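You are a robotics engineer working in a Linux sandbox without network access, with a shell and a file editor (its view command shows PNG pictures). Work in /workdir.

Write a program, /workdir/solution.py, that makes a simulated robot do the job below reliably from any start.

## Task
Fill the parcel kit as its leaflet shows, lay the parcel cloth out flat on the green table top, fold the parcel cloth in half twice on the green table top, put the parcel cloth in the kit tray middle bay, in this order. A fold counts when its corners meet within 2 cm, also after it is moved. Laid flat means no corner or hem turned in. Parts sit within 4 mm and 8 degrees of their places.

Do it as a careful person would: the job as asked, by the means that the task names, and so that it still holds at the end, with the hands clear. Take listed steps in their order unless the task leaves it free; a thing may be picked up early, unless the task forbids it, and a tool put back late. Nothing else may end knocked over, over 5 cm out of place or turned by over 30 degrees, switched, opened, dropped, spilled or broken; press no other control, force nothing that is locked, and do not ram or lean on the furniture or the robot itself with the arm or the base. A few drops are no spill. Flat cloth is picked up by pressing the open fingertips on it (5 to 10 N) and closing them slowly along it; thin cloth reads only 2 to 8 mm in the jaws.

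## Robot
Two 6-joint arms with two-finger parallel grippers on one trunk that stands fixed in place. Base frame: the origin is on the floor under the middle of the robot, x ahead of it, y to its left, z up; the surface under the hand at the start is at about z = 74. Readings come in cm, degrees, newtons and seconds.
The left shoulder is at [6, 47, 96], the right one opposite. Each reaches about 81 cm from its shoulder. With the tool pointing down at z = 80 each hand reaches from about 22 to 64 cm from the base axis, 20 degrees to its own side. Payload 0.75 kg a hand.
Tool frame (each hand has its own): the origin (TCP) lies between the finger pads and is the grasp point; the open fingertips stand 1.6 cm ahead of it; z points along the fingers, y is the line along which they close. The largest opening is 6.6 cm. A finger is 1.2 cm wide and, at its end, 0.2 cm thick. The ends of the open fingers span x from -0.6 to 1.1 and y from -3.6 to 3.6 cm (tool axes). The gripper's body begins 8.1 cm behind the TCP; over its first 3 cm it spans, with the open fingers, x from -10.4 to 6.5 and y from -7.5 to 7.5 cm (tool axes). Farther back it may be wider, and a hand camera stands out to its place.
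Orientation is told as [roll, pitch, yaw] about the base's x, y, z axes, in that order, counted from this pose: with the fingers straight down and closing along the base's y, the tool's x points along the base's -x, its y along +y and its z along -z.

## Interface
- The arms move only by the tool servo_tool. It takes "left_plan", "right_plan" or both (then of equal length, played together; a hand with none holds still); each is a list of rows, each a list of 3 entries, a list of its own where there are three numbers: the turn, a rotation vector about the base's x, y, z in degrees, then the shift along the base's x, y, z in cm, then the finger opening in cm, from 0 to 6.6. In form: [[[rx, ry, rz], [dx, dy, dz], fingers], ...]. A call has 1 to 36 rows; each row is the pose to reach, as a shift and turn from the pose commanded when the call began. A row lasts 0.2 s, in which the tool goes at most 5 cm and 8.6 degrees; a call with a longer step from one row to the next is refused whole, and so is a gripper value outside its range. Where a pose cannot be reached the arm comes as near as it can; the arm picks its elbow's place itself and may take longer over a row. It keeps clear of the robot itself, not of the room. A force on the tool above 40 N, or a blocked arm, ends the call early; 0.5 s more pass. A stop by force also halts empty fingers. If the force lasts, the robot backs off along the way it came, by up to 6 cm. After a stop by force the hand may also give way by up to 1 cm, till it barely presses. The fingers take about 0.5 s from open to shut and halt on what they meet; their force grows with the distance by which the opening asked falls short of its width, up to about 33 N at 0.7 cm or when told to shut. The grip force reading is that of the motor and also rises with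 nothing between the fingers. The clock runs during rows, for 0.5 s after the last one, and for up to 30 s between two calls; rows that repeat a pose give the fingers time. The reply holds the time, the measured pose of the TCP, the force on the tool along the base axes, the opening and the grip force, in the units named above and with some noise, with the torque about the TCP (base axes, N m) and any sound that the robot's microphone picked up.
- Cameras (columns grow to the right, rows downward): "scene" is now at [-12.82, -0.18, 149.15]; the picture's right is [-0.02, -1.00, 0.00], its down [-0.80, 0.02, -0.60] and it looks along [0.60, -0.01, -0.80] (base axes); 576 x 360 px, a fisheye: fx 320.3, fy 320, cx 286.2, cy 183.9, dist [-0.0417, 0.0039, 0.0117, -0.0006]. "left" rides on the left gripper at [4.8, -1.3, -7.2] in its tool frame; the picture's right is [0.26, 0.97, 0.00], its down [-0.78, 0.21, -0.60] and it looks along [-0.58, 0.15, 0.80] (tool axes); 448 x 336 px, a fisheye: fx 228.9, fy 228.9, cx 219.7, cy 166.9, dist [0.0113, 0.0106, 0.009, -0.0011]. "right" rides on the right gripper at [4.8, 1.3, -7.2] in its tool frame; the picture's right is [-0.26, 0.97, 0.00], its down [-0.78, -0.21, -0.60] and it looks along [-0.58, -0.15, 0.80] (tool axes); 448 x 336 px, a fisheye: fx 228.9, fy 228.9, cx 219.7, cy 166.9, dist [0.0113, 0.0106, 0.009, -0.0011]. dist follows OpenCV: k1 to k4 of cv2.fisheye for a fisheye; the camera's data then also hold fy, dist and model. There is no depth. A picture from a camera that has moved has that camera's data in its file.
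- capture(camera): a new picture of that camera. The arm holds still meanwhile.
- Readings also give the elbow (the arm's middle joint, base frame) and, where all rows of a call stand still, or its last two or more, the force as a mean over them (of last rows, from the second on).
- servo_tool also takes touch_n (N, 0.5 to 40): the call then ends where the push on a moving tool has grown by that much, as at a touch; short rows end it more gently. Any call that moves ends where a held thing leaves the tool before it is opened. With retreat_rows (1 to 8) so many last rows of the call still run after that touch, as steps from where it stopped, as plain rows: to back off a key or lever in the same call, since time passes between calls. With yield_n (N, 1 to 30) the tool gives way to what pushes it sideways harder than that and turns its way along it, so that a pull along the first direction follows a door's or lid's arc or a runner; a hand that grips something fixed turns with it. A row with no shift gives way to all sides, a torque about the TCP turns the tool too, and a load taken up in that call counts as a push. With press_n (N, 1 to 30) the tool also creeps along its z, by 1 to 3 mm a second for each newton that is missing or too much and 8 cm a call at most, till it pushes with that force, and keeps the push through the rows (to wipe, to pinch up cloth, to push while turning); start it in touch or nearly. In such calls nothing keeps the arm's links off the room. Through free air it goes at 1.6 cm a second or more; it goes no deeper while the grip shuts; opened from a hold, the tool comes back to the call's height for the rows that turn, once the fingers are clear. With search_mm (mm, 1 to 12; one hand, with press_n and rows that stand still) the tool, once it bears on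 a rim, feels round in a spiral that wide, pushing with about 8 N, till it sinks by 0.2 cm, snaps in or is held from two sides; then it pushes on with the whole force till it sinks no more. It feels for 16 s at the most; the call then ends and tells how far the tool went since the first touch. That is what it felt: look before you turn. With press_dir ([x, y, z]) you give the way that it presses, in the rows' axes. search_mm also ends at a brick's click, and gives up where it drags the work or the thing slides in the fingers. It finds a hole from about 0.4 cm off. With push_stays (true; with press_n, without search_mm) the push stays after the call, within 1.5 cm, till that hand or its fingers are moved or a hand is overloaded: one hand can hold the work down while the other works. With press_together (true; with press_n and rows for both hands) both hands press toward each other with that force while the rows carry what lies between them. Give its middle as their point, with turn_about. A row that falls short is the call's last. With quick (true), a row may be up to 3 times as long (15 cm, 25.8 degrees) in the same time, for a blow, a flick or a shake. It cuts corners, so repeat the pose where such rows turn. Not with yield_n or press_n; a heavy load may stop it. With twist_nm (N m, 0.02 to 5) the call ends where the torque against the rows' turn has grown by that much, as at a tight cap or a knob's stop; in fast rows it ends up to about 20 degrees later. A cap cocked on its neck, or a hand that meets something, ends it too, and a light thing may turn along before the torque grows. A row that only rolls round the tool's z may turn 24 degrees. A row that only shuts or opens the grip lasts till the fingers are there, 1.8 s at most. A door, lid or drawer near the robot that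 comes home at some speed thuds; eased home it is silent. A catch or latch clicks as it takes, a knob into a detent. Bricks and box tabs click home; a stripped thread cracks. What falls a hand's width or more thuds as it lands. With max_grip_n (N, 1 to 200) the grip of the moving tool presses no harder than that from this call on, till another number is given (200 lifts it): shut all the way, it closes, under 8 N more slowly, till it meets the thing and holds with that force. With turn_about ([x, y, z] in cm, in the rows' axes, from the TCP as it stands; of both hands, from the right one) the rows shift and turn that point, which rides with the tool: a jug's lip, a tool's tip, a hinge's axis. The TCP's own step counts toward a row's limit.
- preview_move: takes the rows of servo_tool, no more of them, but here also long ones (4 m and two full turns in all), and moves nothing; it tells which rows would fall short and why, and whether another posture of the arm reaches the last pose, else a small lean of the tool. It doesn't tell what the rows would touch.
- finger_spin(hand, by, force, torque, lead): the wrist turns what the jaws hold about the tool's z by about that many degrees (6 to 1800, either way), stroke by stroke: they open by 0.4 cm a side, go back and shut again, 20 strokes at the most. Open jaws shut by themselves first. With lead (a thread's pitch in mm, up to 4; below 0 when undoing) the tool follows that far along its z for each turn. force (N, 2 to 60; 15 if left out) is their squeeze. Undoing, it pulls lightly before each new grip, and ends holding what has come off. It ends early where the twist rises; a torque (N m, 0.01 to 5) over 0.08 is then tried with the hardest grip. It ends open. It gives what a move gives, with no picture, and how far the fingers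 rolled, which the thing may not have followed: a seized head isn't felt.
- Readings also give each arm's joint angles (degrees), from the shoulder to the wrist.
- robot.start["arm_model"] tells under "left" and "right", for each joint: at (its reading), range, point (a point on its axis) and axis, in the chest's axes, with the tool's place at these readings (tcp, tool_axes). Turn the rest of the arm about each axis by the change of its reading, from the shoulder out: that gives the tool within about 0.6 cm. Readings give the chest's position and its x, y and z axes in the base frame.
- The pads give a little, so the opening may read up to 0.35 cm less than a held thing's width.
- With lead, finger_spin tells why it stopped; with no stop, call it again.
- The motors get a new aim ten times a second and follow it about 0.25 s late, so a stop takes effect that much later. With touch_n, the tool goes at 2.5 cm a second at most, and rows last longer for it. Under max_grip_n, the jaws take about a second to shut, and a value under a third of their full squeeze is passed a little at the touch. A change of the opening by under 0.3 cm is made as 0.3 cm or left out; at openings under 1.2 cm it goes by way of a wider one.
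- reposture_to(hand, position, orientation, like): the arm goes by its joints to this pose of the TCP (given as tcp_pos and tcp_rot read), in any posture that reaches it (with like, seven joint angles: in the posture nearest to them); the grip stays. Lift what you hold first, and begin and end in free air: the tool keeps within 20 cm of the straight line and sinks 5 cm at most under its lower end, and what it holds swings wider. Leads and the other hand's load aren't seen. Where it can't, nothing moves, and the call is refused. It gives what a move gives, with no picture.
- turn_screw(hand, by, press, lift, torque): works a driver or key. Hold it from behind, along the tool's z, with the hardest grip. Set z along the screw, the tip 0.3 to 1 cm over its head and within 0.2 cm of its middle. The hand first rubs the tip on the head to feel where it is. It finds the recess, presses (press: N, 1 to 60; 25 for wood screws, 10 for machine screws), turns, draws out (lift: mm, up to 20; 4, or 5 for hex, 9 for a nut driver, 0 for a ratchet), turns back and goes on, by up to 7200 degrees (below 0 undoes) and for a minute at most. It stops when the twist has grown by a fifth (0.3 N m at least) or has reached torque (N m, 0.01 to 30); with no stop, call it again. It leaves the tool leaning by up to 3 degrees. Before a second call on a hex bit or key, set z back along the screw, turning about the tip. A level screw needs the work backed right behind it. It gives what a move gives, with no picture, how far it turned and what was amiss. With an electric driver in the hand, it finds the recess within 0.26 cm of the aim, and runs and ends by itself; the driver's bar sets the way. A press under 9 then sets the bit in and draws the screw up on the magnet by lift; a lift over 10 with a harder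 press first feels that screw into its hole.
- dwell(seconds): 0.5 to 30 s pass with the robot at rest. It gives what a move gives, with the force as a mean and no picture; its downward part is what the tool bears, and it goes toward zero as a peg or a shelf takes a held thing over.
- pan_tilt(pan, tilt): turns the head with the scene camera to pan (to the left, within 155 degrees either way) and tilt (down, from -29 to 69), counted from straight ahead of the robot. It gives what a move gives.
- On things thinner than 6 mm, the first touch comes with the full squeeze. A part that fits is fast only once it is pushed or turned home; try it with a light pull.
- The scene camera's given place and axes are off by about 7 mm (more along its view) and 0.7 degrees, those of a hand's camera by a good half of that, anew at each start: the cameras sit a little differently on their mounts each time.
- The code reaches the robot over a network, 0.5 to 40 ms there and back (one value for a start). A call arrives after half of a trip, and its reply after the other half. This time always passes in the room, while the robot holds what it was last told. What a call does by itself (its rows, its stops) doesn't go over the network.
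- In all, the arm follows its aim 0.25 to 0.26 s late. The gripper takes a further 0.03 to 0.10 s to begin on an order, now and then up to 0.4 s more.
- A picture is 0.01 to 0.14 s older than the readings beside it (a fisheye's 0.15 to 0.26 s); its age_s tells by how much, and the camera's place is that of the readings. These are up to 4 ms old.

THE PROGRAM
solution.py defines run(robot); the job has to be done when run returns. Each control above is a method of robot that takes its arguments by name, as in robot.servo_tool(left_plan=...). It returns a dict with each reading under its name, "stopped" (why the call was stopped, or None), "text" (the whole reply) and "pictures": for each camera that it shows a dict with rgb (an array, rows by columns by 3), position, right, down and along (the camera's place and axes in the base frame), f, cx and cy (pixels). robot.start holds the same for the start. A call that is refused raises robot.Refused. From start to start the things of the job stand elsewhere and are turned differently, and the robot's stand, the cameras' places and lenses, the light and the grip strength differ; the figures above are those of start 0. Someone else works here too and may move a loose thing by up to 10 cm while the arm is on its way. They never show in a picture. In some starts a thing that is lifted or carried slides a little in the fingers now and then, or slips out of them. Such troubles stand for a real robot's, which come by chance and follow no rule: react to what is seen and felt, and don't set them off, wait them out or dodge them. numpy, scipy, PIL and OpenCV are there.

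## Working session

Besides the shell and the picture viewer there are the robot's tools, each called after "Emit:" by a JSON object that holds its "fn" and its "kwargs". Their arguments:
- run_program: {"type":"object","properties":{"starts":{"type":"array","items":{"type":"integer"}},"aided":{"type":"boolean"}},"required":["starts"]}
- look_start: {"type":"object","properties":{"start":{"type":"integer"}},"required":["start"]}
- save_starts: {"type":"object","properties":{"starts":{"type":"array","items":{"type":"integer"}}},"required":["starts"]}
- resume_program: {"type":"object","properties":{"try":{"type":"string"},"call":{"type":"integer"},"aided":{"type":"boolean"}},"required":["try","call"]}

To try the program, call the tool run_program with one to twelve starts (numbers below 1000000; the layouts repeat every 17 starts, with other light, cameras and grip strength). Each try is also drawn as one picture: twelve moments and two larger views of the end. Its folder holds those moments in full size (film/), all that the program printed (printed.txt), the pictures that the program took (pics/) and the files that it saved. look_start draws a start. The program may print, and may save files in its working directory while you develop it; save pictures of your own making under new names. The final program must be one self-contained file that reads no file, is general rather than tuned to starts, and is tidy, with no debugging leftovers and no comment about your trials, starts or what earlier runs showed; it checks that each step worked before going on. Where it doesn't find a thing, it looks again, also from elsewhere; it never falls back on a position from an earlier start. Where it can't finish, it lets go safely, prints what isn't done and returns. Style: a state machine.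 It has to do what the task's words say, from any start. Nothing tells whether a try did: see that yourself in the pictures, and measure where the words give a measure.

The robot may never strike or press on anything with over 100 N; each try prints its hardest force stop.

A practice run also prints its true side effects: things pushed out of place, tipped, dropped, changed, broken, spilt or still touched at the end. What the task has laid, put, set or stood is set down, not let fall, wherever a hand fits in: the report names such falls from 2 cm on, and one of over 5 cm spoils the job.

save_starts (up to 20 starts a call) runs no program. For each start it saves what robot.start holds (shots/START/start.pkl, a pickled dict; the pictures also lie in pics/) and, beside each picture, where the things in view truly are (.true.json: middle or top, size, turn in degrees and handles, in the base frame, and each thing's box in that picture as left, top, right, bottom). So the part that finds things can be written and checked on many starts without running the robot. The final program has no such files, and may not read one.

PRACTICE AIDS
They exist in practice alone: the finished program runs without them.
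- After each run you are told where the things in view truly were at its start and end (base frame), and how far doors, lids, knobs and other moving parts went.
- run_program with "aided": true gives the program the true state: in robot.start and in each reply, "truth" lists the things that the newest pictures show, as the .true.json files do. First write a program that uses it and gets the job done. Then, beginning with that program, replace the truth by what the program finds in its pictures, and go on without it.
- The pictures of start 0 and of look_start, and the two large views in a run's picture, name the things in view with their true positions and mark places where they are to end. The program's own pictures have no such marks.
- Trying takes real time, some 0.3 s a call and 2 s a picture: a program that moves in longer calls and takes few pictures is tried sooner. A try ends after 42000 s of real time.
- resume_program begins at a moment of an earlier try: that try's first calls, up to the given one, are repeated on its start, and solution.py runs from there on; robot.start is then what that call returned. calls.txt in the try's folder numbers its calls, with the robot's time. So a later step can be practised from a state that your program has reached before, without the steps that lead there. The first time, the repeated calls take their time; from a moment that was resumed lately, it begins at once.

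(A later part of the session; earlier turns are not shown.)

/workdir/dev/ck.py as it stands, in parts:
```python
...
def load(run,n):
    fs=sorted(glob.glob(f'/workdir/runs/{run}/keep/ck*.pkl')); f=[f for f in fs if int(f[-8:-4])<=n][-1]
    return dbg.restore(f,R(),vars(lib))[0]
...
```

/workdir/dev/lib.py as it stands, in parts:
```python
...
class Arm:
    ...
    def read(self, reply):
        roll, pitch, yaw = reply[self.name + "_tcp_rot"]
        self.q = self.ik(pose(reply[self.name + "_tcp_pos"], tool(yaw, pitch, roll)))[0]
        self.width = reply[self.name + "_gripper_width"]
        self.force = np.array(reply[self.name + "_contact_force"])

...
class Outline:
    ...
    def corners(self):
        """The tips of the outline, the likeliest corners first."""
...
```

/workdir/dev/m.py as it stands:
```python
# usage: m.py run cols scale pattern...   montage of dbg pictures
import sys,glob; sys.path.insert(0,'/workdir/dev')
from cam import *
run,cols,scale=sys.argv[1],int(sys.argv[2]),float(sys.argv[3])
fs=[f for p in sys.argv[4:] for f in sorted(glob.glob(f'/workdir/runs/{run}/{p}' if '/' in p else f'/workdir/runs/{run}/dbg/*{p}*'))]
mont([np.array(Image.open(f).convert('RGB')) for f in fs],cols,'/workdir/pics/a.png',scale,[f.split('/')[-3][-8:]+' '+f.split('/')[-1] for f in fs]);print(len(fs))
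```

```bash
cd /workdir && cat > dev/a1.py <<'E'
import re,glob,sys,os
# corner pinches: first attempt, with plan geometry
for s in (17,18,19,20,21,22,24,25,26,28,29,31):
    L=open(f'runs/014_start{s}/log.txt').read().split('\n')
    for i,l in enumerate(L):
        if '] pair' in l and ' inf ' not in l[:30]:
            j=i+1; P=S=W=None
            while j<len(L) and 'STATE' not in L[j] and '] pair' not in L[j]:
                if '] pressed' in L[j] and not P: P=L[j]
                if '] shut' in L[j] and not S: S=L[j]
                if '] lifted' in L[j] and not W: W=L[j]
                j+=1
            if not W: continue
            f=lambda t:[float(x) for x in re.findall(r'-?\d+\.\d*',t.split('] ',1)[1])]
            c,p,sh,w=f(l),f(P),f(S),f(W)
            for k in (0,1):
                q=c[3+4*k:7+4*k]
                if q[3]>0.25: print(s,l.split()[0],'LR'[k],'c %5.1f %5.1f in %4.0f'%tuple(q[:3]),'off',p[7*k:7*k+3],'F',p[7*k+5],'roll',p[7*k+6],'| shut dz',sh[7*k+2],'Fz',sh[7*k+5],'w',sh[7*k+6],'->',w[k])
E
python3 dev/a1.py | sort -k3,3 -k4,4 -k5n; python3 - <<'E'
import os,glob,re
for s in (20,29,31):
    T={int(m[1]):int(m[2]) for m in re.finditer(r'\[(\d+) (\d+)\] STATE',open(f'/workdir/runs/014_start{s}/log.txt').read())}
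    r=[(T[int(f[-8:-4])],os.path.getmtime(f)) for f in sorted(glob.glob(f'/workdir/runs/014_start{s}/keep/ck*.pkl'))]
    print(s,[(a,round((b-r[0][1])/60)) for a,b in r[::len(r)//3][:3]+r[-11:]])
E
```

```text
20 [357 L c  22.7  24.0 in  -48 off [-0.0, 0.0, 0.04] F 10.8 roll 0.08 | shut dz 0.04 Fz 11.6 w 0.23 -> 0.23
24 [416 L c  23.3  23.6 in  -47 off [-0.01, 0.07, 0.08] F 13.9 roll 0.02 | shut dz 0.11 Fz 12.5 w 0.27 -> 0.27
19 [409 L c  23.9 -15.8 in   47 off [0.12, -0.04, 0.08] F 10.0 roll 0.1 | shut dz 0.07 Fz 9.6 w 0.48 -> 0.22
21 [474 L c  24.1   6.6 in  -33 off [0.01, -0.09, 0.1] F 8.5 roll 0.27 | shut dz 0.11 Fz 9.1 w 0.48 -> 0.42
19 [438 L c  25.1 -12.3 in   43 off [-0.14, 0.09, 0.12] F 9.8 roll 0.01 | shut dz 0.11 Fz 9.6 w 0.4 -> 0.31
29 [457 L c  25.7  23.2 in  -54 off [0.07, -0.1, 0.23] F 13.6 roll -0.01 | shut dz 0.26 Fz 11.4 w 0.53 -> 0.2
25 [376 L c  33.6  17.1 in -117 off [0.08, -0.01, 0.06] F 10.4 roll 0.12 | shut dz 0.07 Fz 9.7 w 0.24 -> 0.24
31 [515 L c  33.9  12.9 in -114 off [-0.03, -0.05, -0.01] F 7.9 roll 0.04 | shut dz 0.17 Fz -0.1 w 0.36 -> 0.36
31 [538 L c  34.5  10.5 in  -49 off [0.02, -0.12, 0.22] F 11.6 roll -0.11 | shut dz 0.27 Fz 10.3 w 0.53 -> 0.24
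24 [364 L c  34.9  17.3 in  -51 off [0.06, -0.06, 0.25] F 14.7 roll -0.11 | shut dz 0.24 Fz 14.8 w 0.0 -> 0.0
17 [346 L c  35.3  17.6 in  -24 off [0.12, -0.07, 0.26] F 11.6 roll 0.09 | shut dz 0.25 Fz 14.3 w 0.29 -> 0.26
25 [350 L c  36.8  12.6 in  -50 off [0.09, -0.1, 0.2] F 11.5 roll -0.2 | shut dz 0.2 Fz 11.2 w 0.56 -> 0.24
20 [303 L c  37.5  -2.1 in   -1 off [0.01, -0.03, 0.07] F 11.2 roll -0.29 | shut dz 0.05 Fz 11.5 w 0.23 -> 0.23
31 [398 L c  38.9   3.3 in  -69 off [-0.02, 0.05, 0.03] F 7.1 roll 0.26 | shut dz 0.09 Fz 9.3 w 0.2 -> 0.19
28 [379 L c  39.3   3.5 in  -84 off [-0.07, 0.15, 0.09] F 8.7 roll 0.02 | shut dz 0.09 Fz 9.5 w 0.5 -> 0.18
22 [478 L c  41.8  16.9 in -136 off [0.17, -0.09, 0.33] F 14.3 roll -0.54 | shut dz 0.37 Fz 1.3 w 0.36 -> 0.36
22 [382 L c  42.0  26.7 in -120 off [0.2, -0.08, 0.19] F 16.6 roll 0.4 | shut dz 0.21 Fz 13.3 w 0.0 -> 0.0
19 [355 L c  42.6  15.3 in -115 off [0.19, -0.09, 0.34] F 12.4 roll 0.54 | shut dz 0.36 Fz 11.1 w 0.55 -> 0.29
22 [500 L c  42.9  15.4 in -138 off [0.09, -0.15, 0.33] F 12.2 roll -0.48 | shut dz 0.37 Fz 10.1 w 0.4 -> 0.36
18 [337 L c  43.5   5.1 in -170 off [0.06, -0.09, 0.07] F 10.2 roll 0.22 | shut dz 0.08 Fz 9.7 w 0.32 -> 0.25
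29 [426 L c  44.2  24.4 in -125 off [0.1, -0.04, 0.24] F 12.2 roll 0.32 | shut dz 0.24 Fz 12.0 w 0.0 -> 0.0
25 [410 L c  47.6  21.1 in -120 off [0.08, -0.01, 0.09] F 12.6 roll 0.21 | shut dz 0.13 Fz 0.5 w 0.24 -> 0.24
20 [331 L c  48.8  21.6 in -128 off [0.14, -0.11, 0.22] F 12.3 roll 0.52 | shut dz 0.24 Fz 13.4 w 0.0 -> 0.0
20 [383 L c  48.8  20.6 in -136 off [0.1, 0.02, 0.22] F 13.0 roll 0.18 | shut dz 0.23 Fz 11.7 w 0.3 -> 0.3
21 [346 L c  50.3  22.2 in -129 off [0.1, -0.06, 0.23] F 11.4 roll 0.29 | shut dz 0.23 Fz 12.4 w 0.0 -> 0.0
24 [442 L c  51.2  20.9 in -135 off [0.13, 0.09, 0.3] F 13.3 roll 0.24 | shut dz 0.32 Fz 10.8 w 0.0 -> 0.0
24 [394 L c  51.7  21.0 in -140 off [0.23, -0.2, 0.33] F 10.4 roll 0.56 | shut dz 0.32 Fz 11.1 w 0.23 -> 0.23
20 [357 R c  20.7 -16.7 in   47 off [0.06, 0.11, 0.02] F 7.1 roll 0.02 | shut dz 0.03 Fz 8.1 w 0.46 -> 0.0
24 [416 R c  21.5 -15.9 in   35 off [0.04, 0.07, -0.03] F 10.5 roll -0.17 | shut dz -0.03 Fz 7.9 w 0.15 -> 0.15
29 [457 R c  21.8 -17.7 in   45 off [-0.08, -0.08, 0.18] F 12.7 roll 0.09 | shut dz 0.18 Fz 9.3 w 0.25 -> 0.25
18 [286 R c  24.2 -16.1 in   57 off [-0.07, -0.04, 0.08] F 10.0 roll -0.05 | shut dz 0.06 Fz 8.9 w 0.18 -> 0.18
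31 [561 R c  24.2  10.9 in  -43 off [0.07, -0.1, -0.08] F 9.2 roll -0.15 | shut dz -0.04 Fz 9.9 w 0.31 -> 0.27
29 [546 R c  25.6  12.1 in  -54 off [0.22, 0.08, 0.23] F 12.5 roll -0.43 | shut dz 0.27 Fz 11.3 w 0.59 -> 0.31
18 [309 R c  26.1 -14.8 in   43 off [0.18, 0.25, 0.16] F 12.4 roll -0.16 | shut dz 0.18 Fz 10.2 w 0.48 -> 0.39
25 [410 R c  26.3  -8.1 in    3 off [0.1, 0.01, 0.09] F 11.9 roll -0.15 | shut dz 0.13 Fz 0.5 w 0.21 -> 0.21
19 [378 R c  28.8 -14.2 in   53 off [0.14, 0.03, 0.16] F 11.7 roll -0.18 | shut dz 0.19 Fz 0.5 w 0.18 -> 0.18
31 [538 R c  33.5  -9.2 in   47 off [0.17, 0.13, 0.12] F 7.8 roll -0.12 | shut dz 0.18 Fz 7.9 w 0.42 -> 0.39
21 [315 R c  38.9 -25.4 in   62 off [0.08, -0.03, 0.05] F 11.1 roll -0.17 | shut dz 0.04 Fz 12.3 w 0.0 -> 0.0
25 [376 R c  39.4  -8.9 in  161 off [-0.09, -0.06, 0.07] F 11.5 roll 0.12 | shut dz 0.05 Fz 11.7 w 0.28 -> 0.28
31 [398 R c  40.9 -18.6 in   50 off [-0.07, -0.04, 0.0] F 9.0 roll -0.05 | shut dz 0.02 Fz 10.6 w 0.0 -> 0.0
17 [346 R c  42.0  -6.3 in   56 off [-0.01, -0.08, 0.08] F 8.2 roll 0.16 | shut dz 0.08 Fz 9.2 w 0.17 -> 0.17
22 [343 R c  43.6 -18.3 in   47 off [-0.19, -0.21, -0.15] F 11.9 roll 0.03 | shut dz -0.1 Fz 1.3 w 0.2 -> 0.2
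24 [340 R c  43.9 -18.7 in   49 off [-0.03, -0.02, -0.29] F 9.7 roll 0.08 | shut dz -0.29 Fz 9.6 w 0.19 -> 0.19
19 [327 R c  44.6 -14.1 in   54 off [0.15, -0.16, 0.09] F 11.9 roll 0.09 | shut dz 0.1 Fz 10.2 w 0.15 -> 0.15
18 [243 R c  45.1 -18.0 in   29 off [0.04, -0.04, 0.22] F 11.0 roll -0.05 | shut dz 0.22 Fz 10.3 w 0.23 -> 0.0
20 [303 R c  46.5 -25.5 in   67 off [0.1, 0.01, 0.15] F 9.6 roll -0.27 | shut dz 0.13 Fz 10.5 w 0.19 -> 0.19
26 [310 R c  46.8 -17.4 in   56 off [0.02, -0.04, 0.14] F 11.9 roll 0.05 | shut dz 0.15 Fz 12.6 w 0.22 -> 0.08
29 [384 R c  46.8 -19.4 in   45 off [0.18, 0.09, 0.22] F 11.9 roll -0.12 | shut dz 0.21 Fz 13.7 w 0.45 -> 0.0
25 [308 R c  47.2 -17.7 in   43 off [-0.05, -0.01, -0.01] F 10.5 roll -0.08 | shut dz -0.05 Fz 10.0 w 0.21 -> 0.21
20 [383 R c  47.3 -19.5 in  133 off [0.06, 0.02, 0.15] F 10.0 roll -0.14 | shut dz 0.14 Fz 8.3 w 0.3 -> 0.3
28 [467 R c  48.1 -16.9 in  143 off [-0.0, 0.04, 0.04] F 8.9 roll -0.17 | shut dz 0.03 Fz 9.3 w 0.22 -> 0.22
22 [382 R c  48.3 -13.9 in  142 off [0.02, 0.02, 0.07] F 12.1 roll -0.23 | shut dz 0.08 Fz 10.0 w 0.24 -> 0.24
28 [491 R c  48.3 -16.7 in  147 off [-0.07, -0.02, 0.05] F 11.5 roll 0.08 | shut dz 0.03 Fz 11.5 w 0.24 -> 0.22
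20 [331 R c  49.1 -19.8 in  132 off [0.0, -0.04, 0.12] F 11.1 roll 0.05 | shut dz 0.16 Fz 9.7 w 0.27 -> 0.27
24 [442 R c  49.1 -20.4 in  131 off [-0.11, -0.01, -0.35] F 10.7 roll 0.28 | shut dz -0.37 Fz 11.1 w 0.87 -> 0.87
21 [346 R c  49.4 -19.0 in  131 off [-0.07, 0.06, 0.03] F 9.0 roll 0.01 | shut dz 0.04 Fz 9.8 w 0.2 -> 0.2
20 [402 R c  49.6 -17.8 in  135 off [-0.02, 0.01, 0.13] F 10.3 roll -0.17 | shut dz 0.13 Fz 11.2 w 0.3 -> 0.3
29 [426 R c  50.0 -16.5 in  139 off [0.04, 0.01, 0.21] F 10.3 roll -0.12 | shut dz 0.22 Fz 11.5 w 0.22 -> 0.22
19 [355 R c  50.3  -7.2 in  150 off [0.01, -0.08, 0.05] F 8.8 roll 0.25 | shut dz 0.08 Fz 9.4 w 0.24 -> 0.24
24 [394 R c  51.1 -17.2 in  141 off [-0.08, -0.11, -0.3] F 10.0 roll 0.23 | shut dz -0.31 Fz 10.7 w 0.23 -> 0.23
19 [409 R c  52.4 -14.6 in  141 off [0.06, -0.02, 0.08] F 9.8 roll -0.11 | shut dz 0.09 Fz 11.9 w 0.44 -> 0.22
24 [364 R c  52.8 -12.7 in  139 off [-0.0, 0.04, -0.31] F 8.9 roll -0.08 | shut dz -0.34 Fz 7.6 w 0.23 -> 0.23
19 [438 R c  55.7 -12.3 in  138 off [0.03, -0.01, 0.05] F 9.0 roll -0.23 | shut dz 0.07 Fz 9.9 w 0.35 -> 0.33
28 [379 R c  61.9  -6.9 in -158 off [-0.07, 0.0, -0.02] F 9.3 roll 0.1 | shut dz -0.03 Fz 9.0 w 0.27 -> 0.27
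20 [(0, 0), (311, 19), (534, 31), (592, 34), (645, 45), (648, 45), (706, 57), (708, 57), (770, 67), (774, 67), (832, 79), (835, 79), (893, 92), (898, 92)]
29 [(0, 0), (340, 19), (590, 35), (788, 63), (798, 63), (864, 75), (872, 75), (924, 85), (932, 86), (1014, 102), (1018, 102), (1063, 110), (1072, 110), (1134, 121)]
31 [(0, 0), (411, 21), (682, 38), (820, 54), (887, 68), (894, 69), (938, 77), (944, 78), (955, 79), (996, 91), (998, 91), (1047, 103), (1061, 103), (1125, 117)]
```

```bash
cd /workdir
python3 dev/m.py 014_start29 4 0.5 0522_top 0533_p 0534_p 0537_l 0538_l 0539_l 0546_top ../014_start31/dbg/0484_top* ../014_start31/dbg/0495_p* ../014_start31/dbg/0496_p* ../014_start31/dbg/0500_l* ../014_start31/dbg/0501_l* 
```

```text
12
```

View /workdir/pics/a.png

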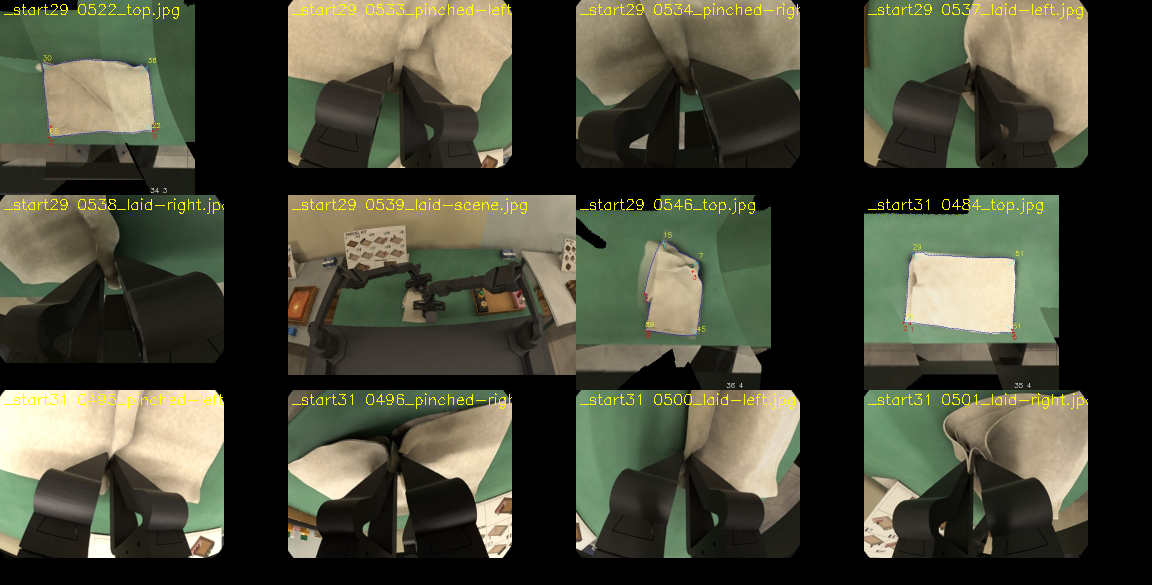

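```bash
cd /workdir && for s in 21 29 31; do grep "widths\|shut\|pressed" runs/014_start$s/log.txt | awk -F'[][ ]' -v s=$s '(s==21&&$2>410&&$2<470)||(s==29&&$2>523&&$2<541)||(s==31&&$2>485&&$2<503)' | sed 's/\([0-9]\.[0-9]\)0/\1/g; s/  */ /g' | cut -c1-150 | grep -v pressed; done; for s in 17 18 19 25 26 28; do echo "== $s"; sed -n '/STATE inspect/,$p' runs/014_start$s/log.txt | grep "TRUE\|lay\|lifted\|fetch r\|fetch l\|hang" | sed 's/\([0-9]\.[0-9]\)0/\1/g; s/ top .*//; s/TRUE look//' | cut -c1-120; done
```

```text
[417 812] shut (([0.03 0.04 0.15] [ 2.6 -3.6 10.6] 0.45) ([-0.04 -0.13 0.01] [ 0.8 1.8 12.7] 0.34))
[420 812] widths (0.45 0.34) ([41.89 2.57 75.78] [25.35 1.38 75.68])
[428 824] shut (([-0.03 -0.08 0.42] [-4.3 4.9 2.1] 0.31))
[431 824] widths (0.31 0.28) ([41.83 2.34 76.06] [25.36 1.4 75.72])
[438 834] shut (([0.07 0.05 0.22] [-2.6 1.7 9.8] 0.76))
[441 834] widths (0.76 0.28) ([41.91 2.95 75.85] [25.36 1.39 75.74])
[449 856] shut (([-0.05 0.04 0.03] [-0.7 0.7 13.6] 0.45))
[452 856] widths (0.34 0.45) ([42.1 2.59 77.99] [25.36 1.21 75.7 ])
[459 872] shut (([0.17 0.08 0.1 ] [-0.9 1.5 9. ] 0.36) ([-0.03 0.2 0.07] [-1.3 -1.3 11.1] 0.28))
[462 872] widths (0.36 0.28) ([42.07 1.93 75.74] [25.42 0.75 75.74])
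[467 879] widths (0.36 0.28) ([42.3 4.37 76.57] [25.92 3.24 76.18])
[531 1051] shut (([ 0.08 -0.04 0.24] [ 2.2 -2.8 1.2] 0.73) ([0.17 0.15 0.38] [0.6 3.4 1.3] 0.9))
[534 1051] widths (0.73 0.9) ([42.77 3.49 75.88] [27.05 2.8 75.98])
[539 1059] widths (0.62 0.9) ([42.15 -0.77 76.34] [26.37 -1.15 76.03])
[493 921] shut (([-0.12 -0.07 0.09] [ 2.6 -3.8 12.3] 0.32) ([-0.09 -0.03 0.04] [0.6 0.1 8.2] 0.36))
[496 921] widths (0.32 0.36) ([41.55 4.02 75.69] [28.08 5.05 75.92])
[502 931] widths (0.32 0.34) ([35.71 9.6 76.37] [35.44 -3.22 76.46])
== 17
[346 674]  ((35.2 17.7 74.2) (46.5 15.0 74.1) (60.9 4.4 74.1) (41.9 -6.1 74.1)) open 0.33
[355 698] lifted (0.26 0.17)
[368 718] lay 37.67 1.0 19.2 48.3 26.8 0.0
== 18
[243 449]  ((40.5 -4.8 74.1) (53.6 -3.8 74.1) (66.0 -11.1 74.1) (44.8 -18.1 74.1)) open 0.29
[253 472] lifted (0.37 0.0)
[259 494] lifted (0.23)
[272 514] lay 32.69 1.0 23.16 52.26 26.8 0.0
[286 544]  ((21.0 12.3 74.1) (34.5 21.2 74.1) (51.3 -8.4 74.1) (24.1 -16.6 74.5)) open 0.6
[294 567] lifted (0.23 0.18)
[301 578] lay 40.05 1.0 24.0 48.5 23.0 0.8
[309 602]  ((40.2 14.6 74.1) (35.1 24.8 74.1) (50.3 -8.5 74.1) (25.2 -20.7 75.0)) open 0.59
[318 630] lifted (1.84 0.39)
[322 638] hang (26.8 45.0)
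[322 638] lay 14.03 1.0 24.0 48.5 26.8 4.6
[337 667]  ((28.7 17.7 74.2) (29.5 15.6 74.1) (44.1 5.0 74.4) (25.7 -13.9 74.2)) open 0.38
[346 692] lifted (0.25 1.5)
[369 725] lay 53.85 -1.0 24.0 48.5 23.0 0.8
[380 750]  ((37.0 11.2 74.1) (33.7 15.6 74.1) (30.8 30.9 76.7) (47.2 33.1 75.7)) open 0.28
[391 772] lifted (0.3 0.23)
[401 787] hang (26.8 26.8)
[401 787] lay 26.23 -1.0 24.0 48.5 26.8 4.6
== 19
[327 630]  ((37.6 3.4 74.1) (52.2 7.4 74.1) (61.4 -5.7 74.1) (44.4 -14.1 74.3)) open 0.31
[336 648] lifted (0.31 0.15)
[344 660] hang (26.8 28.5)
[344 660] lay 23.16 1.0 24.0 47.83 26.8 5.27
[355 692]  ((23.2 12.0 74.4) (47.4 9.8 74.1) (50.4 -7.2 74.1) (24.1 -12.5 74.2)) open 0.51
[364 714] lifted (0.29 0.24)
[370 724] hang (29.5 30.5)
[370 724] lay 22.39 -1.0 24.0 47.83 29.5 7.97
[378 741]  ((22.5 13.2 74.2) (44.1 14.3 75.0) (48.4 -10.3 74.1) (28.6 -14.2 74.1)) open 0.45
[389 762] lifted (0.31 0.18)
[401 780] hang (26.8 26.5)
[401 780] lay 30.35 1.0 24.0 47.83 26.5 4.97
[409 798]  ((29.2 19.3 74.1) (47.0 19.8 74.1) (52.2 -14.8 74.4) (23.8 -15.9 74.3)) open 0.79
[419 824] lifted (0.22 0.22)
[424 834] hang (37.5 32.5)
[424 834] lay 24.78 1.0 24.0 47.83 32.5 10.97
[438 858]  ((48.9 15.4 74.8) (53.4 -11.2 75.1) (25.0 -12.7 74.9) (24.3 14.2 74.4)) open 0.68
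[448 883] lifted (0.31 0.33)
[455 896] lay 33.54 1.0 19.2 48.3 26.8 0.0
== 25
[308 558]  ((41.0 0.3 74.1) (51.8 5.3 74.3) (64.8 -7.9 74.1) (47.1 -17.5 74.1)) open 0.34
[317 581] lifted (0.24 0.21)
[350 636]  ((27.4 3.6 74.1) (34.6 1.4 74.1) (37.0 11.6 74.1) (41.0 10.7 75.4)) open 0.25
[359 658] lifted (0.24 0.21)
[368 672] hang (26.8 21.5)
[368 672] lay 22.39 1.0 24.0 48.5 22.0 0
[376 693]  ((40.0 -9.3 74.8) (32.9 -1.7 74.8) (33.8 17.1 74.4) (38.0 4.1 74.6)) open 0.28
[384 710] lifted (0.24 0.28)
[402 736] lay 48.19 -1.0 24.0 48.5 23.0 0.8
[410 753]  ((46.3 -27.1 74.5) (26.0 -8.0 74.1) (47.3 23.1 75.1) (29.8 5.7 74.1)) open 0.48
[419 771] lifted (0.24 0.21)
[423 779] lay 33.72 1.0 21.84 50.94 26.8 0.0
[437 806]  ((49.1 -15.4 74.8) (20.5 -15.7 74.3) (28.2 21.7 75.9) (40.1 22.3 75.5)) open 0.7
== 26
[310 646]  ((38.2 -0.2 74.2) (51.7 0.3 74.1) (62.8 -5.2 74.1) (46.9 -17.5 74.1)) open 0.3
[320 674] lifted (0.38 0.08)
[343 707] lay 53.77 1.0 24.0 48.5 23.0 0.8
== 28
[379 915]  ((36.1 -1.1 74.1) (49.5 -3.2 74.1) (62.0 -6.8 74.1) (42.3 -20.1 74.1)) open 0.31
[388 938] lifted (0.18 0.27)
[406 966] lay 46.69 -1.0 24.0 47.65 23.0 1.65
[416 988]  ((25.5 28.8 74.1) (40.7 14.7 74.1) (24.9 -18.2 76.2) (38.3 -3.6 74.2)) open 0.39
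[424 1009] lifted (0.24 0.21)
[432 1022] lay 48.49 1.0 24.0 47.65 23.0 1.65
[440 1041]  ((26.4 23.5 77.2) (42.6 6.2 74.1) (24.7 -26.4 75.3) (44.6 -9.1 75.3)) open 0.44
[448 1060] lifted (0.17 0.17)
[453 1068] lay 35.45 -1.0 19.2 48.3 26.8 0.0
[467 1093]  ((43.7 22.9 74.4) (44.1 -3.4 74.6) (19.1 -20.9 74.1) (48.1 -17.1 74.4)) open 0.54
[475 1118] lifted (0.27 0.22)
[479 1125] lay 36.32 -1.0 19.2 48.3 26.8 0.0
[491 1151]  ((47.1 21.5 74.3) (44.8 -4.1 74.9) (19.3 -20.7 74.2) (48.3 -17.1 74.4)) open 0.55
[499 1167] lifted (0.27 0.22)
[503 1174] lay 34.62 -1.0 19.2 48.3 26.8 0.0
```

```bash
cd /workdir && python3 dev/m.py 014_start18 7 0.62 _top ../014_start19/dbg/*_top* ../014_start25/dbg/*_top* ../014_start28/dbg/*_top* ../014_start17/dbg/*_top* ../014_start26/dbg/*_top* ../014_start22/dbg/*_top*
```

```text
27
```

View /workdir/pics/a.png

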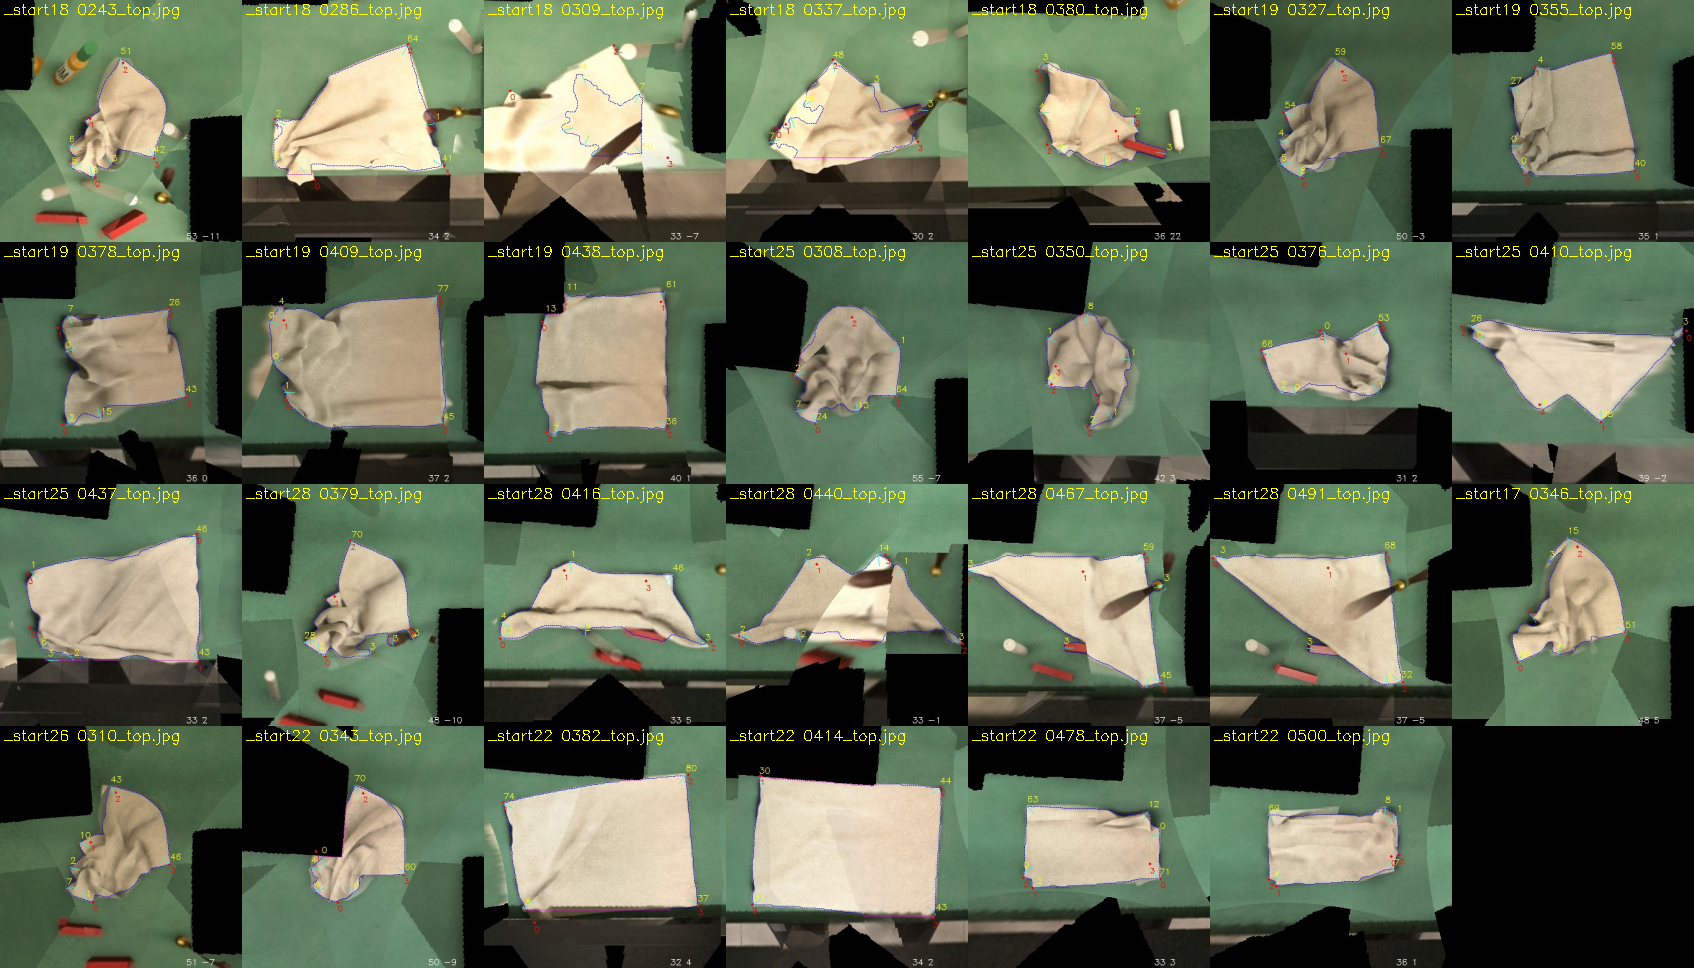

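```bash
cd /workdir
sed -n 22,292p src/d_rig.py
```

```text
    def standing(self):
        return self.T[2, 2] > 0.9


class Rig:
    """Moves the arms clear of what is known to stand about, and takes pictures."""

    def __init__(self, robot):
        self.robot = robot
        self.arms = self.left, self.right = [Arm(name, robot.start) for name in ("left", "right")]
        self.things = []
        self.calibration = self.reference = None

    def other(self, arm):
        return self.left if arm is self.right else self.right

    def call(self, name, **arguments):
        try:
            reply = getattr(self.robot, name)(**arguments)
        except self.robot.Refused as refusal:
            raise Retry(f"{name} was refused: {refusal}")
        dbg.STATE['n'] += 1; dbg.STATE['t'] = reply.get('time', dbg.STATE['t']); dbg.STATE['truth'] = reply.get('truth') or dbg.STATE.get('truth')  # DBG
        if name == 'servo_tool' and reply['text'].split('time:')[0].strip(): log('TEXT', reply.get('stopped'), reply['text'].split('time:')[0][:300])  # DBG
        if "left_tcp_pos" in reply:
            for arm in self.arms:
                arm.read(reply)
                if reply.get("stopped"):
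                    arm.resync()
        return reply

    # ------------------------------------------------------------ moving

    def follow(self, paths, free=True, **options):
        """Plays joint paths together; free says that nothing is meant to be touched."""
        count = max(len(path) for path in paths.values()) + 1
        paths = {arm: np.vstack([path] + [path[-1]] * (count - len(path))) for arm, path in paths.items()}
        plans = {arm: arm.commands(path) for arm, path in paths.items()}
        starts, done = {arm: arm.joints for arm in paths}, 0
        while done < count:
            rows = {arm: self.rows(arm, poses[done:done + 36]) for arm, poses in plans.items()}
            length = min(len(r) for r in rows.values())
            reply = self.call("servo_tool", **{arm.name + "_plan": r[:length] for arm, r in rows.items()}, **options)
            if reply["stopped"]:
                return reply["stopped"]
            for arm, r in rows.items():
                spin, shift, _ = r[length - 1]
                arm.command = pose(pos(arm.command) + shift, rot(spin) @ arm.command[:3, :3])
            done += length
            if any(norm(pos(arm.command) - pos(arm.fk(arm.q))) > 5 for arm in paths):
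                for arm in paths:
                    arm.resync()
                return "the arm fell short"
        for arm, path in paths.items():
            if free:
                arm.learn(path[-1] - (path[-4] if count > 3 else starts[arm]))
        return None

    @staticmethod
    def rows(arm, poses):
        """Servo rows to as many of these poses as one call can take."""
        rows, last = [], np.zeros(6)
        for T in poses:
            row = np.r_[rotvec(T[:3, :3] @ arm.command[:3, :3].T), pos(T) - pos(arm.command)]
            excess = max(norm(row[:3] - last[:3]) / 8.4, norm(row[3:] - last[3:]) / 4.9)
            if excess > 1 and rows:
                break
            last = row / max(excess, 1)
            rows.append([last[:3].tolist(), last[3:].tolist(), float(arm.grip)])
        return rows

    def must(self, paths, **options):
        stopped = self.follow(paths, **options)
        if stopped:
            raise Retry(f"a move was stopped: {stopped}")

    def slide(self, arm, *poses, step=3.0, **options):
        """Moves the tool straight through these poses."""
        self.must({arm: self.way(arm, poses, step)}, **options)

    @staticmethod
    def way(arm, poses, step):
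        path = np.vstack([arm.line(A, B, step) for A, B in zip([arm.tcp, *poses], poses)])
        if np.abs(np.diff(np.vstack([arm.joints, path]), axis=0)).max() > 40:
            raise Retry(f"the {arm.name} arm cannot go that way")
        return path

    def glide(self, stops, step=2.0, **options):
        """Moves the tools in step with each other, each straight through its list of poses."""
        stops = {arm: [arm.tcp, *poses] for arm, poses in stops.items()}
        legs = {arm: [(A, pos(B) - pos(A), rotvec(B[:3, :3] @ A[:3, :3].T)) for A, B in zip(poses, poses[1:])]
                for arm, poses in stops.items()}
        rows = np.max([[max(norm(shift) / step, norm(spin) / 6, 1e-3) for _, shift, spin in own]
                       for own in legs.values()], 0)
        ends = np.r_[0, np.cumsum(rows)]
        moments = np.interp(eased(ends[-1]) * ends[-1], ends, np.arange(len(ends)))
        paths = {}
        for arm, own in legs.items():
            index = np.minimum(moments.astype(int), len(own) - 1)
            poses = [pose(pos(own[k][0]) + s * own[k][1], rot(s * own[k][2]) @ own[k][0][:3, :3])
                     for k, s in zip(index, moments - index)]
            paths[arm] = arm.ik(np.array(poses))[0]
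            if np.abs(np.diff(np.vstack([arm.joints, paths[arm]]), axis=0)).max() > 40:
                raise Retry(f"the {arm.name} arm cannot go that way")
        self.must(paths, **options)

    def settle(self, arm, T, point=(0, 0, 0), within=0.06):
        """Corrects the last bit, until this point of the tool is over its place at T."""
        for _ in range(4):
            miss = apply(arm.tcp, point) - apply(T, point)
            log('settle', miss) if VERBOSE else 0  # DBG
            if norm(miss * (1, 1, 0.3)) < within:
                return
            self.must({arm: arm.ik(T)[0][None]})

    def fingers(self, openings, force=200, step=OPEN):
        """Opens or shuts the fingers by so many cm a row; tells whether nothing stopped them."""
        for attempt in range(3):
            count = int(np.ceil(max(abs(opening - arm.width) for arm, opening in openings.items()) / step))
            plans = {}
            for arm, opening in openings.items():
                arm.grip = float(np.clip(opening, 0, OPEN))
                widths = np.r_[np.linspace(min(arm.width, OPEN), arm.grip, count + 1)[1:], arm.grip].clip(0)
                plans[arm.name + "_plan"] = [[[0, 0, 0], [0, 0, 0], width] for width in widths.tolist()]
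            if not self.call("servo_tool", max_grip_n=force, **plans)["stopped"]:
                return attempt == 0
        raise Retry("the fingers keep being stopped")

    # ------------------------------------------------------------ keeping clear

    def clearance(self, arm, poses, opening=None, ignore=(), alone=False, loaded=False):
        """For each tool pose, the arm's least distance from the things, the stand and the other arm."""
        centres, radii = arm.balls(poses, max(arm.width, arm.grip) if opening is None else opening)
        allowance = 2.0 * (radii == 0)
        if loaded and arm.load:
            skin = arm.load.shape.skin
            centres = np.concatenate([centres, apply(poses @ arm.held, skin)], -2)
            radii, allowance = (np.r_[values, np.zeros(len(skin))] for values in (radii, allowance))
        above = (centres[..., 2] - radii - TABLE + allowance).min(-1)
        gaps = box_distance(centres - np.mean(STAND, 0), (STAND[1] - STAND[0]) / 2)
        carried = [a.load for a in self.arms]
        for thing in self.things:
            if thing.T is not None and thing not in ignore and thing not in carried:
                near = centres[..., 2] - radii < thing.top + 4
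                gaps[near] = np.minimum(gaps[near], thing.distance(centres[near]))
        least = np.minimum((gaps - radii).min(-1), above)
        other = self.other(arm)
        if not alone and norm(pos(other.tcp) - pos(other.park)) > 8:
            least = np.minimum(least, apart((centres, radii), other.balls(other.tcp, other.width)))
        return least

    def effort(self, arm, poses, starts, opening, ignore):
        """What it costs to bring the tool from starts to poses; infinite where it cannot."""
        (q, margin), (q_start, margin_start) = arm.ik(poses), arm.ik(starts)
        margin = np.minimum(margin, margin_start)
        able = (margin > 1) & (np.abs(q - q_start).max(-1) < 60)
        gaps = np.full(len(poses), np.inf)
        for share in (0,) if starts is poses else (0, 0.25, 1):
            if able.any():
                ways = shifted(poses[able], share * (pos(starts) - pos(poses))[able])
                gaps[able] = np.minimum(gaps[able], self.clearance(arm, ways, opening, ignore, alone=True))
                able &= gaps > 0.05
        return np.where(able, 1.2 * np.maximum(0, 1.8 - gaps) ** 2 + np.maximum(0, 1 - margin / 10)
                        + np.abs(q[:, 5] - arm.joints[5]) / 250, np.inf)

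    def route(self, arm, goal, ignore=()):
        """A joint path to the goal that keeps clear of everything."""
        here, end = arm.tcp, arm.ik(goal)[0]
        ends = self.clearance(arm, np.array([here, goal]), ignore=ignore, loaded=True)

        def ways():
            yield arm.sweep(arm.joints, end)
            middles = [None] + [arm.ik(pose(arm.shoulder + turn(2, yaw) @ (out, 0, up), tool(yaw)))[0]
                                for out, up in ((28, 8), (22, 14)) for yaw in
                                heading(pos(np.array([here, goal])) - arm.shoulder)]
            for middle, height in itertools.product(middles, (89, 94, 99, 104, 110)):
                A, B = (shifted(T, max(0, height - T[2, 3]) * Z) for T in (here, goal))
                stops, margins = arm.ik(np.array([A, B]))
                if margins.min() > -2:
                    stops = stops if middle is None else [stops[0], middle, stops[1]]
                    yield np.vstack([arm.line(here, A)] * int(A[2, 3] > here[2, 3])
                                    + [arm.sweep(a, b) for a, b in zip(stops, stops[1:])]
                                    + [arm.line(B, goal)] * int(B[2, 3] > goal[2, 3]))

        best = (-np.inf, None)
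        for path in ways():
            fine = np.vstack([path, (path + np.vstack([arm.joints, path[:-1]])) / 2])
            poses = arm.fk(fine)
            wanted = np.minimum(3.0, np.min([gap + 0.12 * norm(pos(poses) - pos(T))
                                             for gap, T in zip(ends, (here, goal))], 0))
            spare = (self.clearance(arm, poses, ignore=ignore, loaded=True) - wanted).min()
            if spare > -0.3:
                return path
            best = max(best, (spare, path), key=lambda entry: entry[0])
        log('route: tight', best[0], ends, here, goal)  # DBG
        if best[0] < -1.5:
            raise Retry(f"no free way for the {arm.name} arm")
        return best[1]

    def go(self, arm, goal, ignore=()):
        self.must({arm: self.route(arm, goal, ignore)})

    def go_all(self, goals):
        """Moves the arms to their goals, together where their ways keep apart."""
        if len(goals) == 2:
            try:
                paths = {arm: self.route(arm, goal) for arm, goal in goals.items()}
            except Retry:
                paths = None
            if paths:
                rows = np.arange(max(map(len, paths.values())))
                balls = [arm.balls(arm.fk(path[np.minimum(rows, len(path) - 1)]), OPEN) for arm, path in paths.items()]
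                if apart(*balls).min() > 3:
                    return self.must(paths)
        for arm in sorted(goals, key=lambda a: -self.clearance(a, goals[a][None])[0]):
            self.go(arm, goals[arm])

    def rise(self, arm):
        """Lifts the tool out from among the things."""
        T = arm.tcp
        if T[2, 3] < 88:
            way = unit(Z - T[:3, 2]) * (90 - T[2, 3])
            self.follow({arm: self.way(arm, [shifted(T, way)], 2.0)})

    def park(self, *arms):
        self.go_all({arm: arm.park for arm in arms if norm(pos(arm.tcp) - pos(arm.park)) > 3})

    # ------------------------------------------------------------ looking

    def picture(self, arm=None):
        """A view from this arm's camera, or from the head."""
        name = arm.name if arm else "scene"
        picture = self.call("capture", camera=name)["pictures"][name]
        if arm:
            view = View(picture, arm.tcp @ arm.mount, self.reference)
            view.arm, view.q = arm, arm.q
            view.hide_fingers(arm.tcp, arm.width)
            if arm.width > OPEN - 0.2:
                arm.sight = copy.copy(view)
                view.hidden = view.hidden.copy()
        else:
            self.calibration = self.calibration or Calibration(self.arms, camera_pose(picture))
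            view = View(picture, self.calibration.scene, self.reference)
            self.reference = view.reference
        for seen in self.arms:
            if seen is not arm:
                centres, radii = seen.balls(seen.tcp, seen.width)
                view.hide_balls(centres, np.maximum(radii, 0.5))
        return view

    def viewpoint(self, arm, target, distance, yaws=range(-165, 181, 15), pitches=(15, 0, 30, -15, -30, -45),
                  rolls=(0,), points=None):
        """A tool pose from which the camera has the target, and most of the points, in the free part of its picture."""
        angles = mesh(yaws, pitches, rolls)
        R = tool(*angles.T)
        poses = pose(target - R @ (distance * unit(np.array([-0.25, 0, 1])) + pos(arm.mount)), R)
        q, margin = arm.ik(poses)
        cost = (np.abs(q - arm.joints).max(1) / 90 + np.abs(angles[:, 1] - pitches[0]) / 30
                + 100 * (margin < 3) + 100 * (self.clearance(arm, poses, loaded=True) < 3))
        for k in np.flatnonzero(cost < 100) if points is not None else ():
            arm.sight.frame = poses[k] @ arm.mount
            cost[k] += 20 * (1 - arm.sight.sees(points).mean())
        return poses[cost.argmin()] if cost.min() < 100 else None


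def apart(one, two):
    """The least gap between two sets of balls."""
    (a, ra), (b, rb) = one, two
    square = (a * a).sum(-1)[..., None] + (b * b).sum(-1)[..., None, :] - 2 * a @ np.swapaxes(b, -1, -2)
    return (np.sqrt(np.maximum(square, 0)) - ra[:, None] - rb).min((-1, -2))
```

```bash
cd /workdir && sed -n 1,135p src/b_vision.py; python3 -c "
import json;print([t for t in json.load(open('/workdir/shots/4/pics/000_scene.true.json'))['things'] if 'table' in t['name']])"
```

```text
# ---------------------------------------------------------------- pictures

# Each material runs from a lit to a shaded end in (log R/G, log G/B, log G), all taken
# relative to the table top in the same picture; the last number is its spread in colour.
MATERIALS = {
    "table": ((0.00, 0.00, 0.15), (0.04, -0.01, -0.9), 0.050),
    "black": ((0.37, -0.21, -0.5), (0.35, -0.17, -1.9), 0.055),
    "robot": ((0.36, -0.13, -0.6), (0.33, -0.05, -2.2), 0.055),
    "pink": ((0.63, -0.26, 0.35), (0.72, -0.27, -0.6), 0.045),
    "cavity": ((0.75, -0.28, -0.6), (0.95, -0.28, -1.5), 0.060),
    "wood": ((0.61, 0.17, 0.25), (0.72, 0.30, -0.9), 0.045),
    "thread": ((0.50, 0.12, 0.45), (0.50, 0.15, -0.5), 0.045),
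    "amber": ((0.62, 0.50, 0.25), (0.70, 1.15, -0.4), 0.085),
    "cap": ((-0.20, 0.16, 0.25), (-0.42, 0.30, -0.5), 0.070),
    "white": ((0.35, -0.14, 0.90), (0.35, -0.12, -0.2), 0.030),
    "tinted": ((0.34, -0.05, 0.45), (0.28, 0.08, -0.35), 0.032),
    "cloth": ((0.41, -0.10, 0.70), (0.42, -0.05, -0.6), 0.030),
    "wax": ((0.85, -0.20, 0.05), (1.50, -0.03, -0.9), 0.085),
    "dark wax": ((1.08, -0.09, -1.1), (1.70, 0.05, -2.0), 0.110),
    "handle": ((0.62, -0.05, -0.5), (0.78, 0.12, -1.4), 0.075),
}
STAND = (np.array([-30.0, -59.0, 0.0]), np.array([17.9, 59.0, 83.7]))


class View:
    """A picture, the pose of its camera, and which pixels the robot itself hides."""

    def __init__(self, picture, frame, reference=None):
        self.lens = tuple(picture[k] for k in ("f", "fy", "cx", "cy", "dist"))
        self.frame = frame
        self.rgb = np.asarray(picture["rgb"], np.uint8)
        self.hidden = np.zeros(self.rgb.shape[:2], np.uint8)
        self.arm = self.q = None
        self.floor = 0.0
        logs = self.logs().reshape(-1, 3)[::5]
        green = logs[(logs[:, 0] < -0.14) & (logs[:, 1] > 0.05) & (logs[:, 2] > 3.8)]
        if len(green) < 0.02 * len(logs) and reference is not None:
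            self.reference = reference
        else:
            green = green[norm(green[:, :2] - np.median(green[:, :2], 0)) < 0.08]
            self.reference = np.median(green, 0)
        self.maps = None

    def logs(self):
        L = np.log(cv2.GaussianBlur(self.rgb.astype(np.float32), (0, 0), 0.7) + 4)
        return np.dstack([L[..., 0] - L[..., 1], L[..., 1] - L[..., 2], L[..., 1]])

    def share(self, *materials):
        """For each pixel, the chance that it shows one of these materials."""
        if self.maps is None:
            colour = self.logs() - self.reference.astype(np.float32)
            noise = 0.015 * np.exp(-np.minimum(colour[..., 2], 0))
            odds = {}
            for name, (lit, shaded, spread) in MATERIALS.items():
                scale = np.float32([1 / spread, 1 / spread, 1 / 0.16])
                way = np.float32(np.subtract(shaded, lit)) * scale
                miss = (colour - np.float32(lit)) * scale
                miss -= np.clip(miss @ way / (way @ way), 0, 1)[..., None] * way
                widen = 1 + (noise / spread) ** 2
                square = (miss[..., 0] ** 2 + miss[..., 1] ** 2) / widen + miss[..., 2] ** 2
                odds[name] = (1 + square / 6) ** -4.5
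            total = sum(odds.values()) + 0.004
            self.maps = {name: np.uint8(255 * value / total) for name, value in odds.items()}
        return sum(self.maps[name].astype(np.float32) for name in materials) / 255

    def covered(self):
        """For each pixel, how surely it shows something other than the green top."""
        return np.clip((self.logs()[..., 0] - np.float32(self.reference[0]) - 0.15) / 0.2, 0, 1)

    @property
    def eye(self):
        return pos(self.frame)

    def pixel(self, points):
        local = (np.asarray(points) - self.eye) @ self.frame[:3, :3]
        f, fy, cx, cy, k = self.lens
        radius = norm(local[..., :2]) + 1e-9
        angle = np.minimum(np.arctan2(radius, local[..., 2]), 1.6)
        a2 = angle * angle
        bent = angle * (1 + a2 * (k[0] + a2 * (k[1] + a2 * (k[2] + a2 * k[3])))) / radius
        return np.stack([cx + f * bent * local[..., 0], cy + fy * bent * local[..., 1]], -1)

    def hide(self, points, grow=0):
        """Marks the convex body with these corners as hidden."""
        a, b = np.triu_indices(len(points), 1)
        share = np.linspace(0, 1, 5)[:, None, None]
        pixels = self.pixel((points[a] * share + points[b] * (1 - share)).reshape(-1, 3))
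        hull = cv2.convexHull(np.int32(pixels.round()))
        cv2.fillConvexPoly(self.hidden, hull, 1)
        if grow:
            cv2.polylines(self.hidden, [hull], True, 1, 2 * grow)

    def hide_fingers(self, T, opening):
        for finger in finger_points(opening, (TIP, -5, -7)):
            self.hide(apply(T, finger), 4)
        dark = cv2.morphologyEx(np.uint8(self.share("black", "robot") > 0.3), cv2.MORPH_OPEN, np.ones((3, 3)))
        self.hidden &= cv2.dilate(cv2.morphologyEx(dark, cv2.MORPH_CLOSE, np.ones((9, 9))), np.ones((7, 7)))

    def hide_balls(self, centres, radii):
        for (u, v), size in zip(self.pixel(centres), self.lens[0] * radii / norm(centres - self.eye)):
            cv2.circle(self.hidden, (int(u), int(v)), int(size) + 2, 1, -1)

    def sees(self, points):
        u = self.pixel(points)
        height, width = self.hidden.shape
        inside = (u > 2).all(-1) & (u < (width - 3, height - 3)).all(-1)
        inside &= norm(u - self.lens[2:4]) < 1.08 * self.lens[0]
        rays = points - self.eye
        drop = np.clip((STAND[1][2] - self.eye[2]) / np.minimum(rays[..., 2], -1e-6), 0, 1)
        behind_stand = (drop < 1) & (self.eye[0] + drop * rays[..., 0] < STAND[1][0])
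        inside &= points[..., 2] > self.floor
        return inside & ~behind_stand & (sample(self.hidden, u, cv2.INTER_NEAREST) == 0)


def sample(image, pixels, how=cv2.INTER_LINEAR):
    flat = np.float32(pixels).reshape(-1, 2)
    count = len(flat)
    flat = np.vstack([flat, np.zeros((1024 - count % 1024, 2), np.float32)]).reshape(-1, 1024, 2)
    values = cv2.remap(image, flat, None, how, borderMode=cv2.BORDER_REPLICATE)
    return values.reshape((-1,) + image.shape[2:])[:count].reshape(np.shape(pixels)[:-1] + image.shape[2:])


class Chart:
    """A grid over a level patch, rows along x and columns along y."""

    def __init__(self, low, high, step):
        self.low, self.step = np.array(low[:2], float), step
        axes = [np.arange(a, b, step) for a, b in zip(low[:2], high[:2])]
        self.xy = mesh(*axes).reshape(len(axes[0]), len(axes[1]), 2)

    def draw(self, view, image, z):
        """The image as it lies at height z, and where the view sees it."""
        points = on_table(self.xy, z - TABLE)
        return sample(image, view.pixel(points)), view.sees(points)

[{'name': 'green table top', 'top': [52.0, -20.0, 74.0], 'size': [128.0, 60.0], 'yaw': -90.0}]
```

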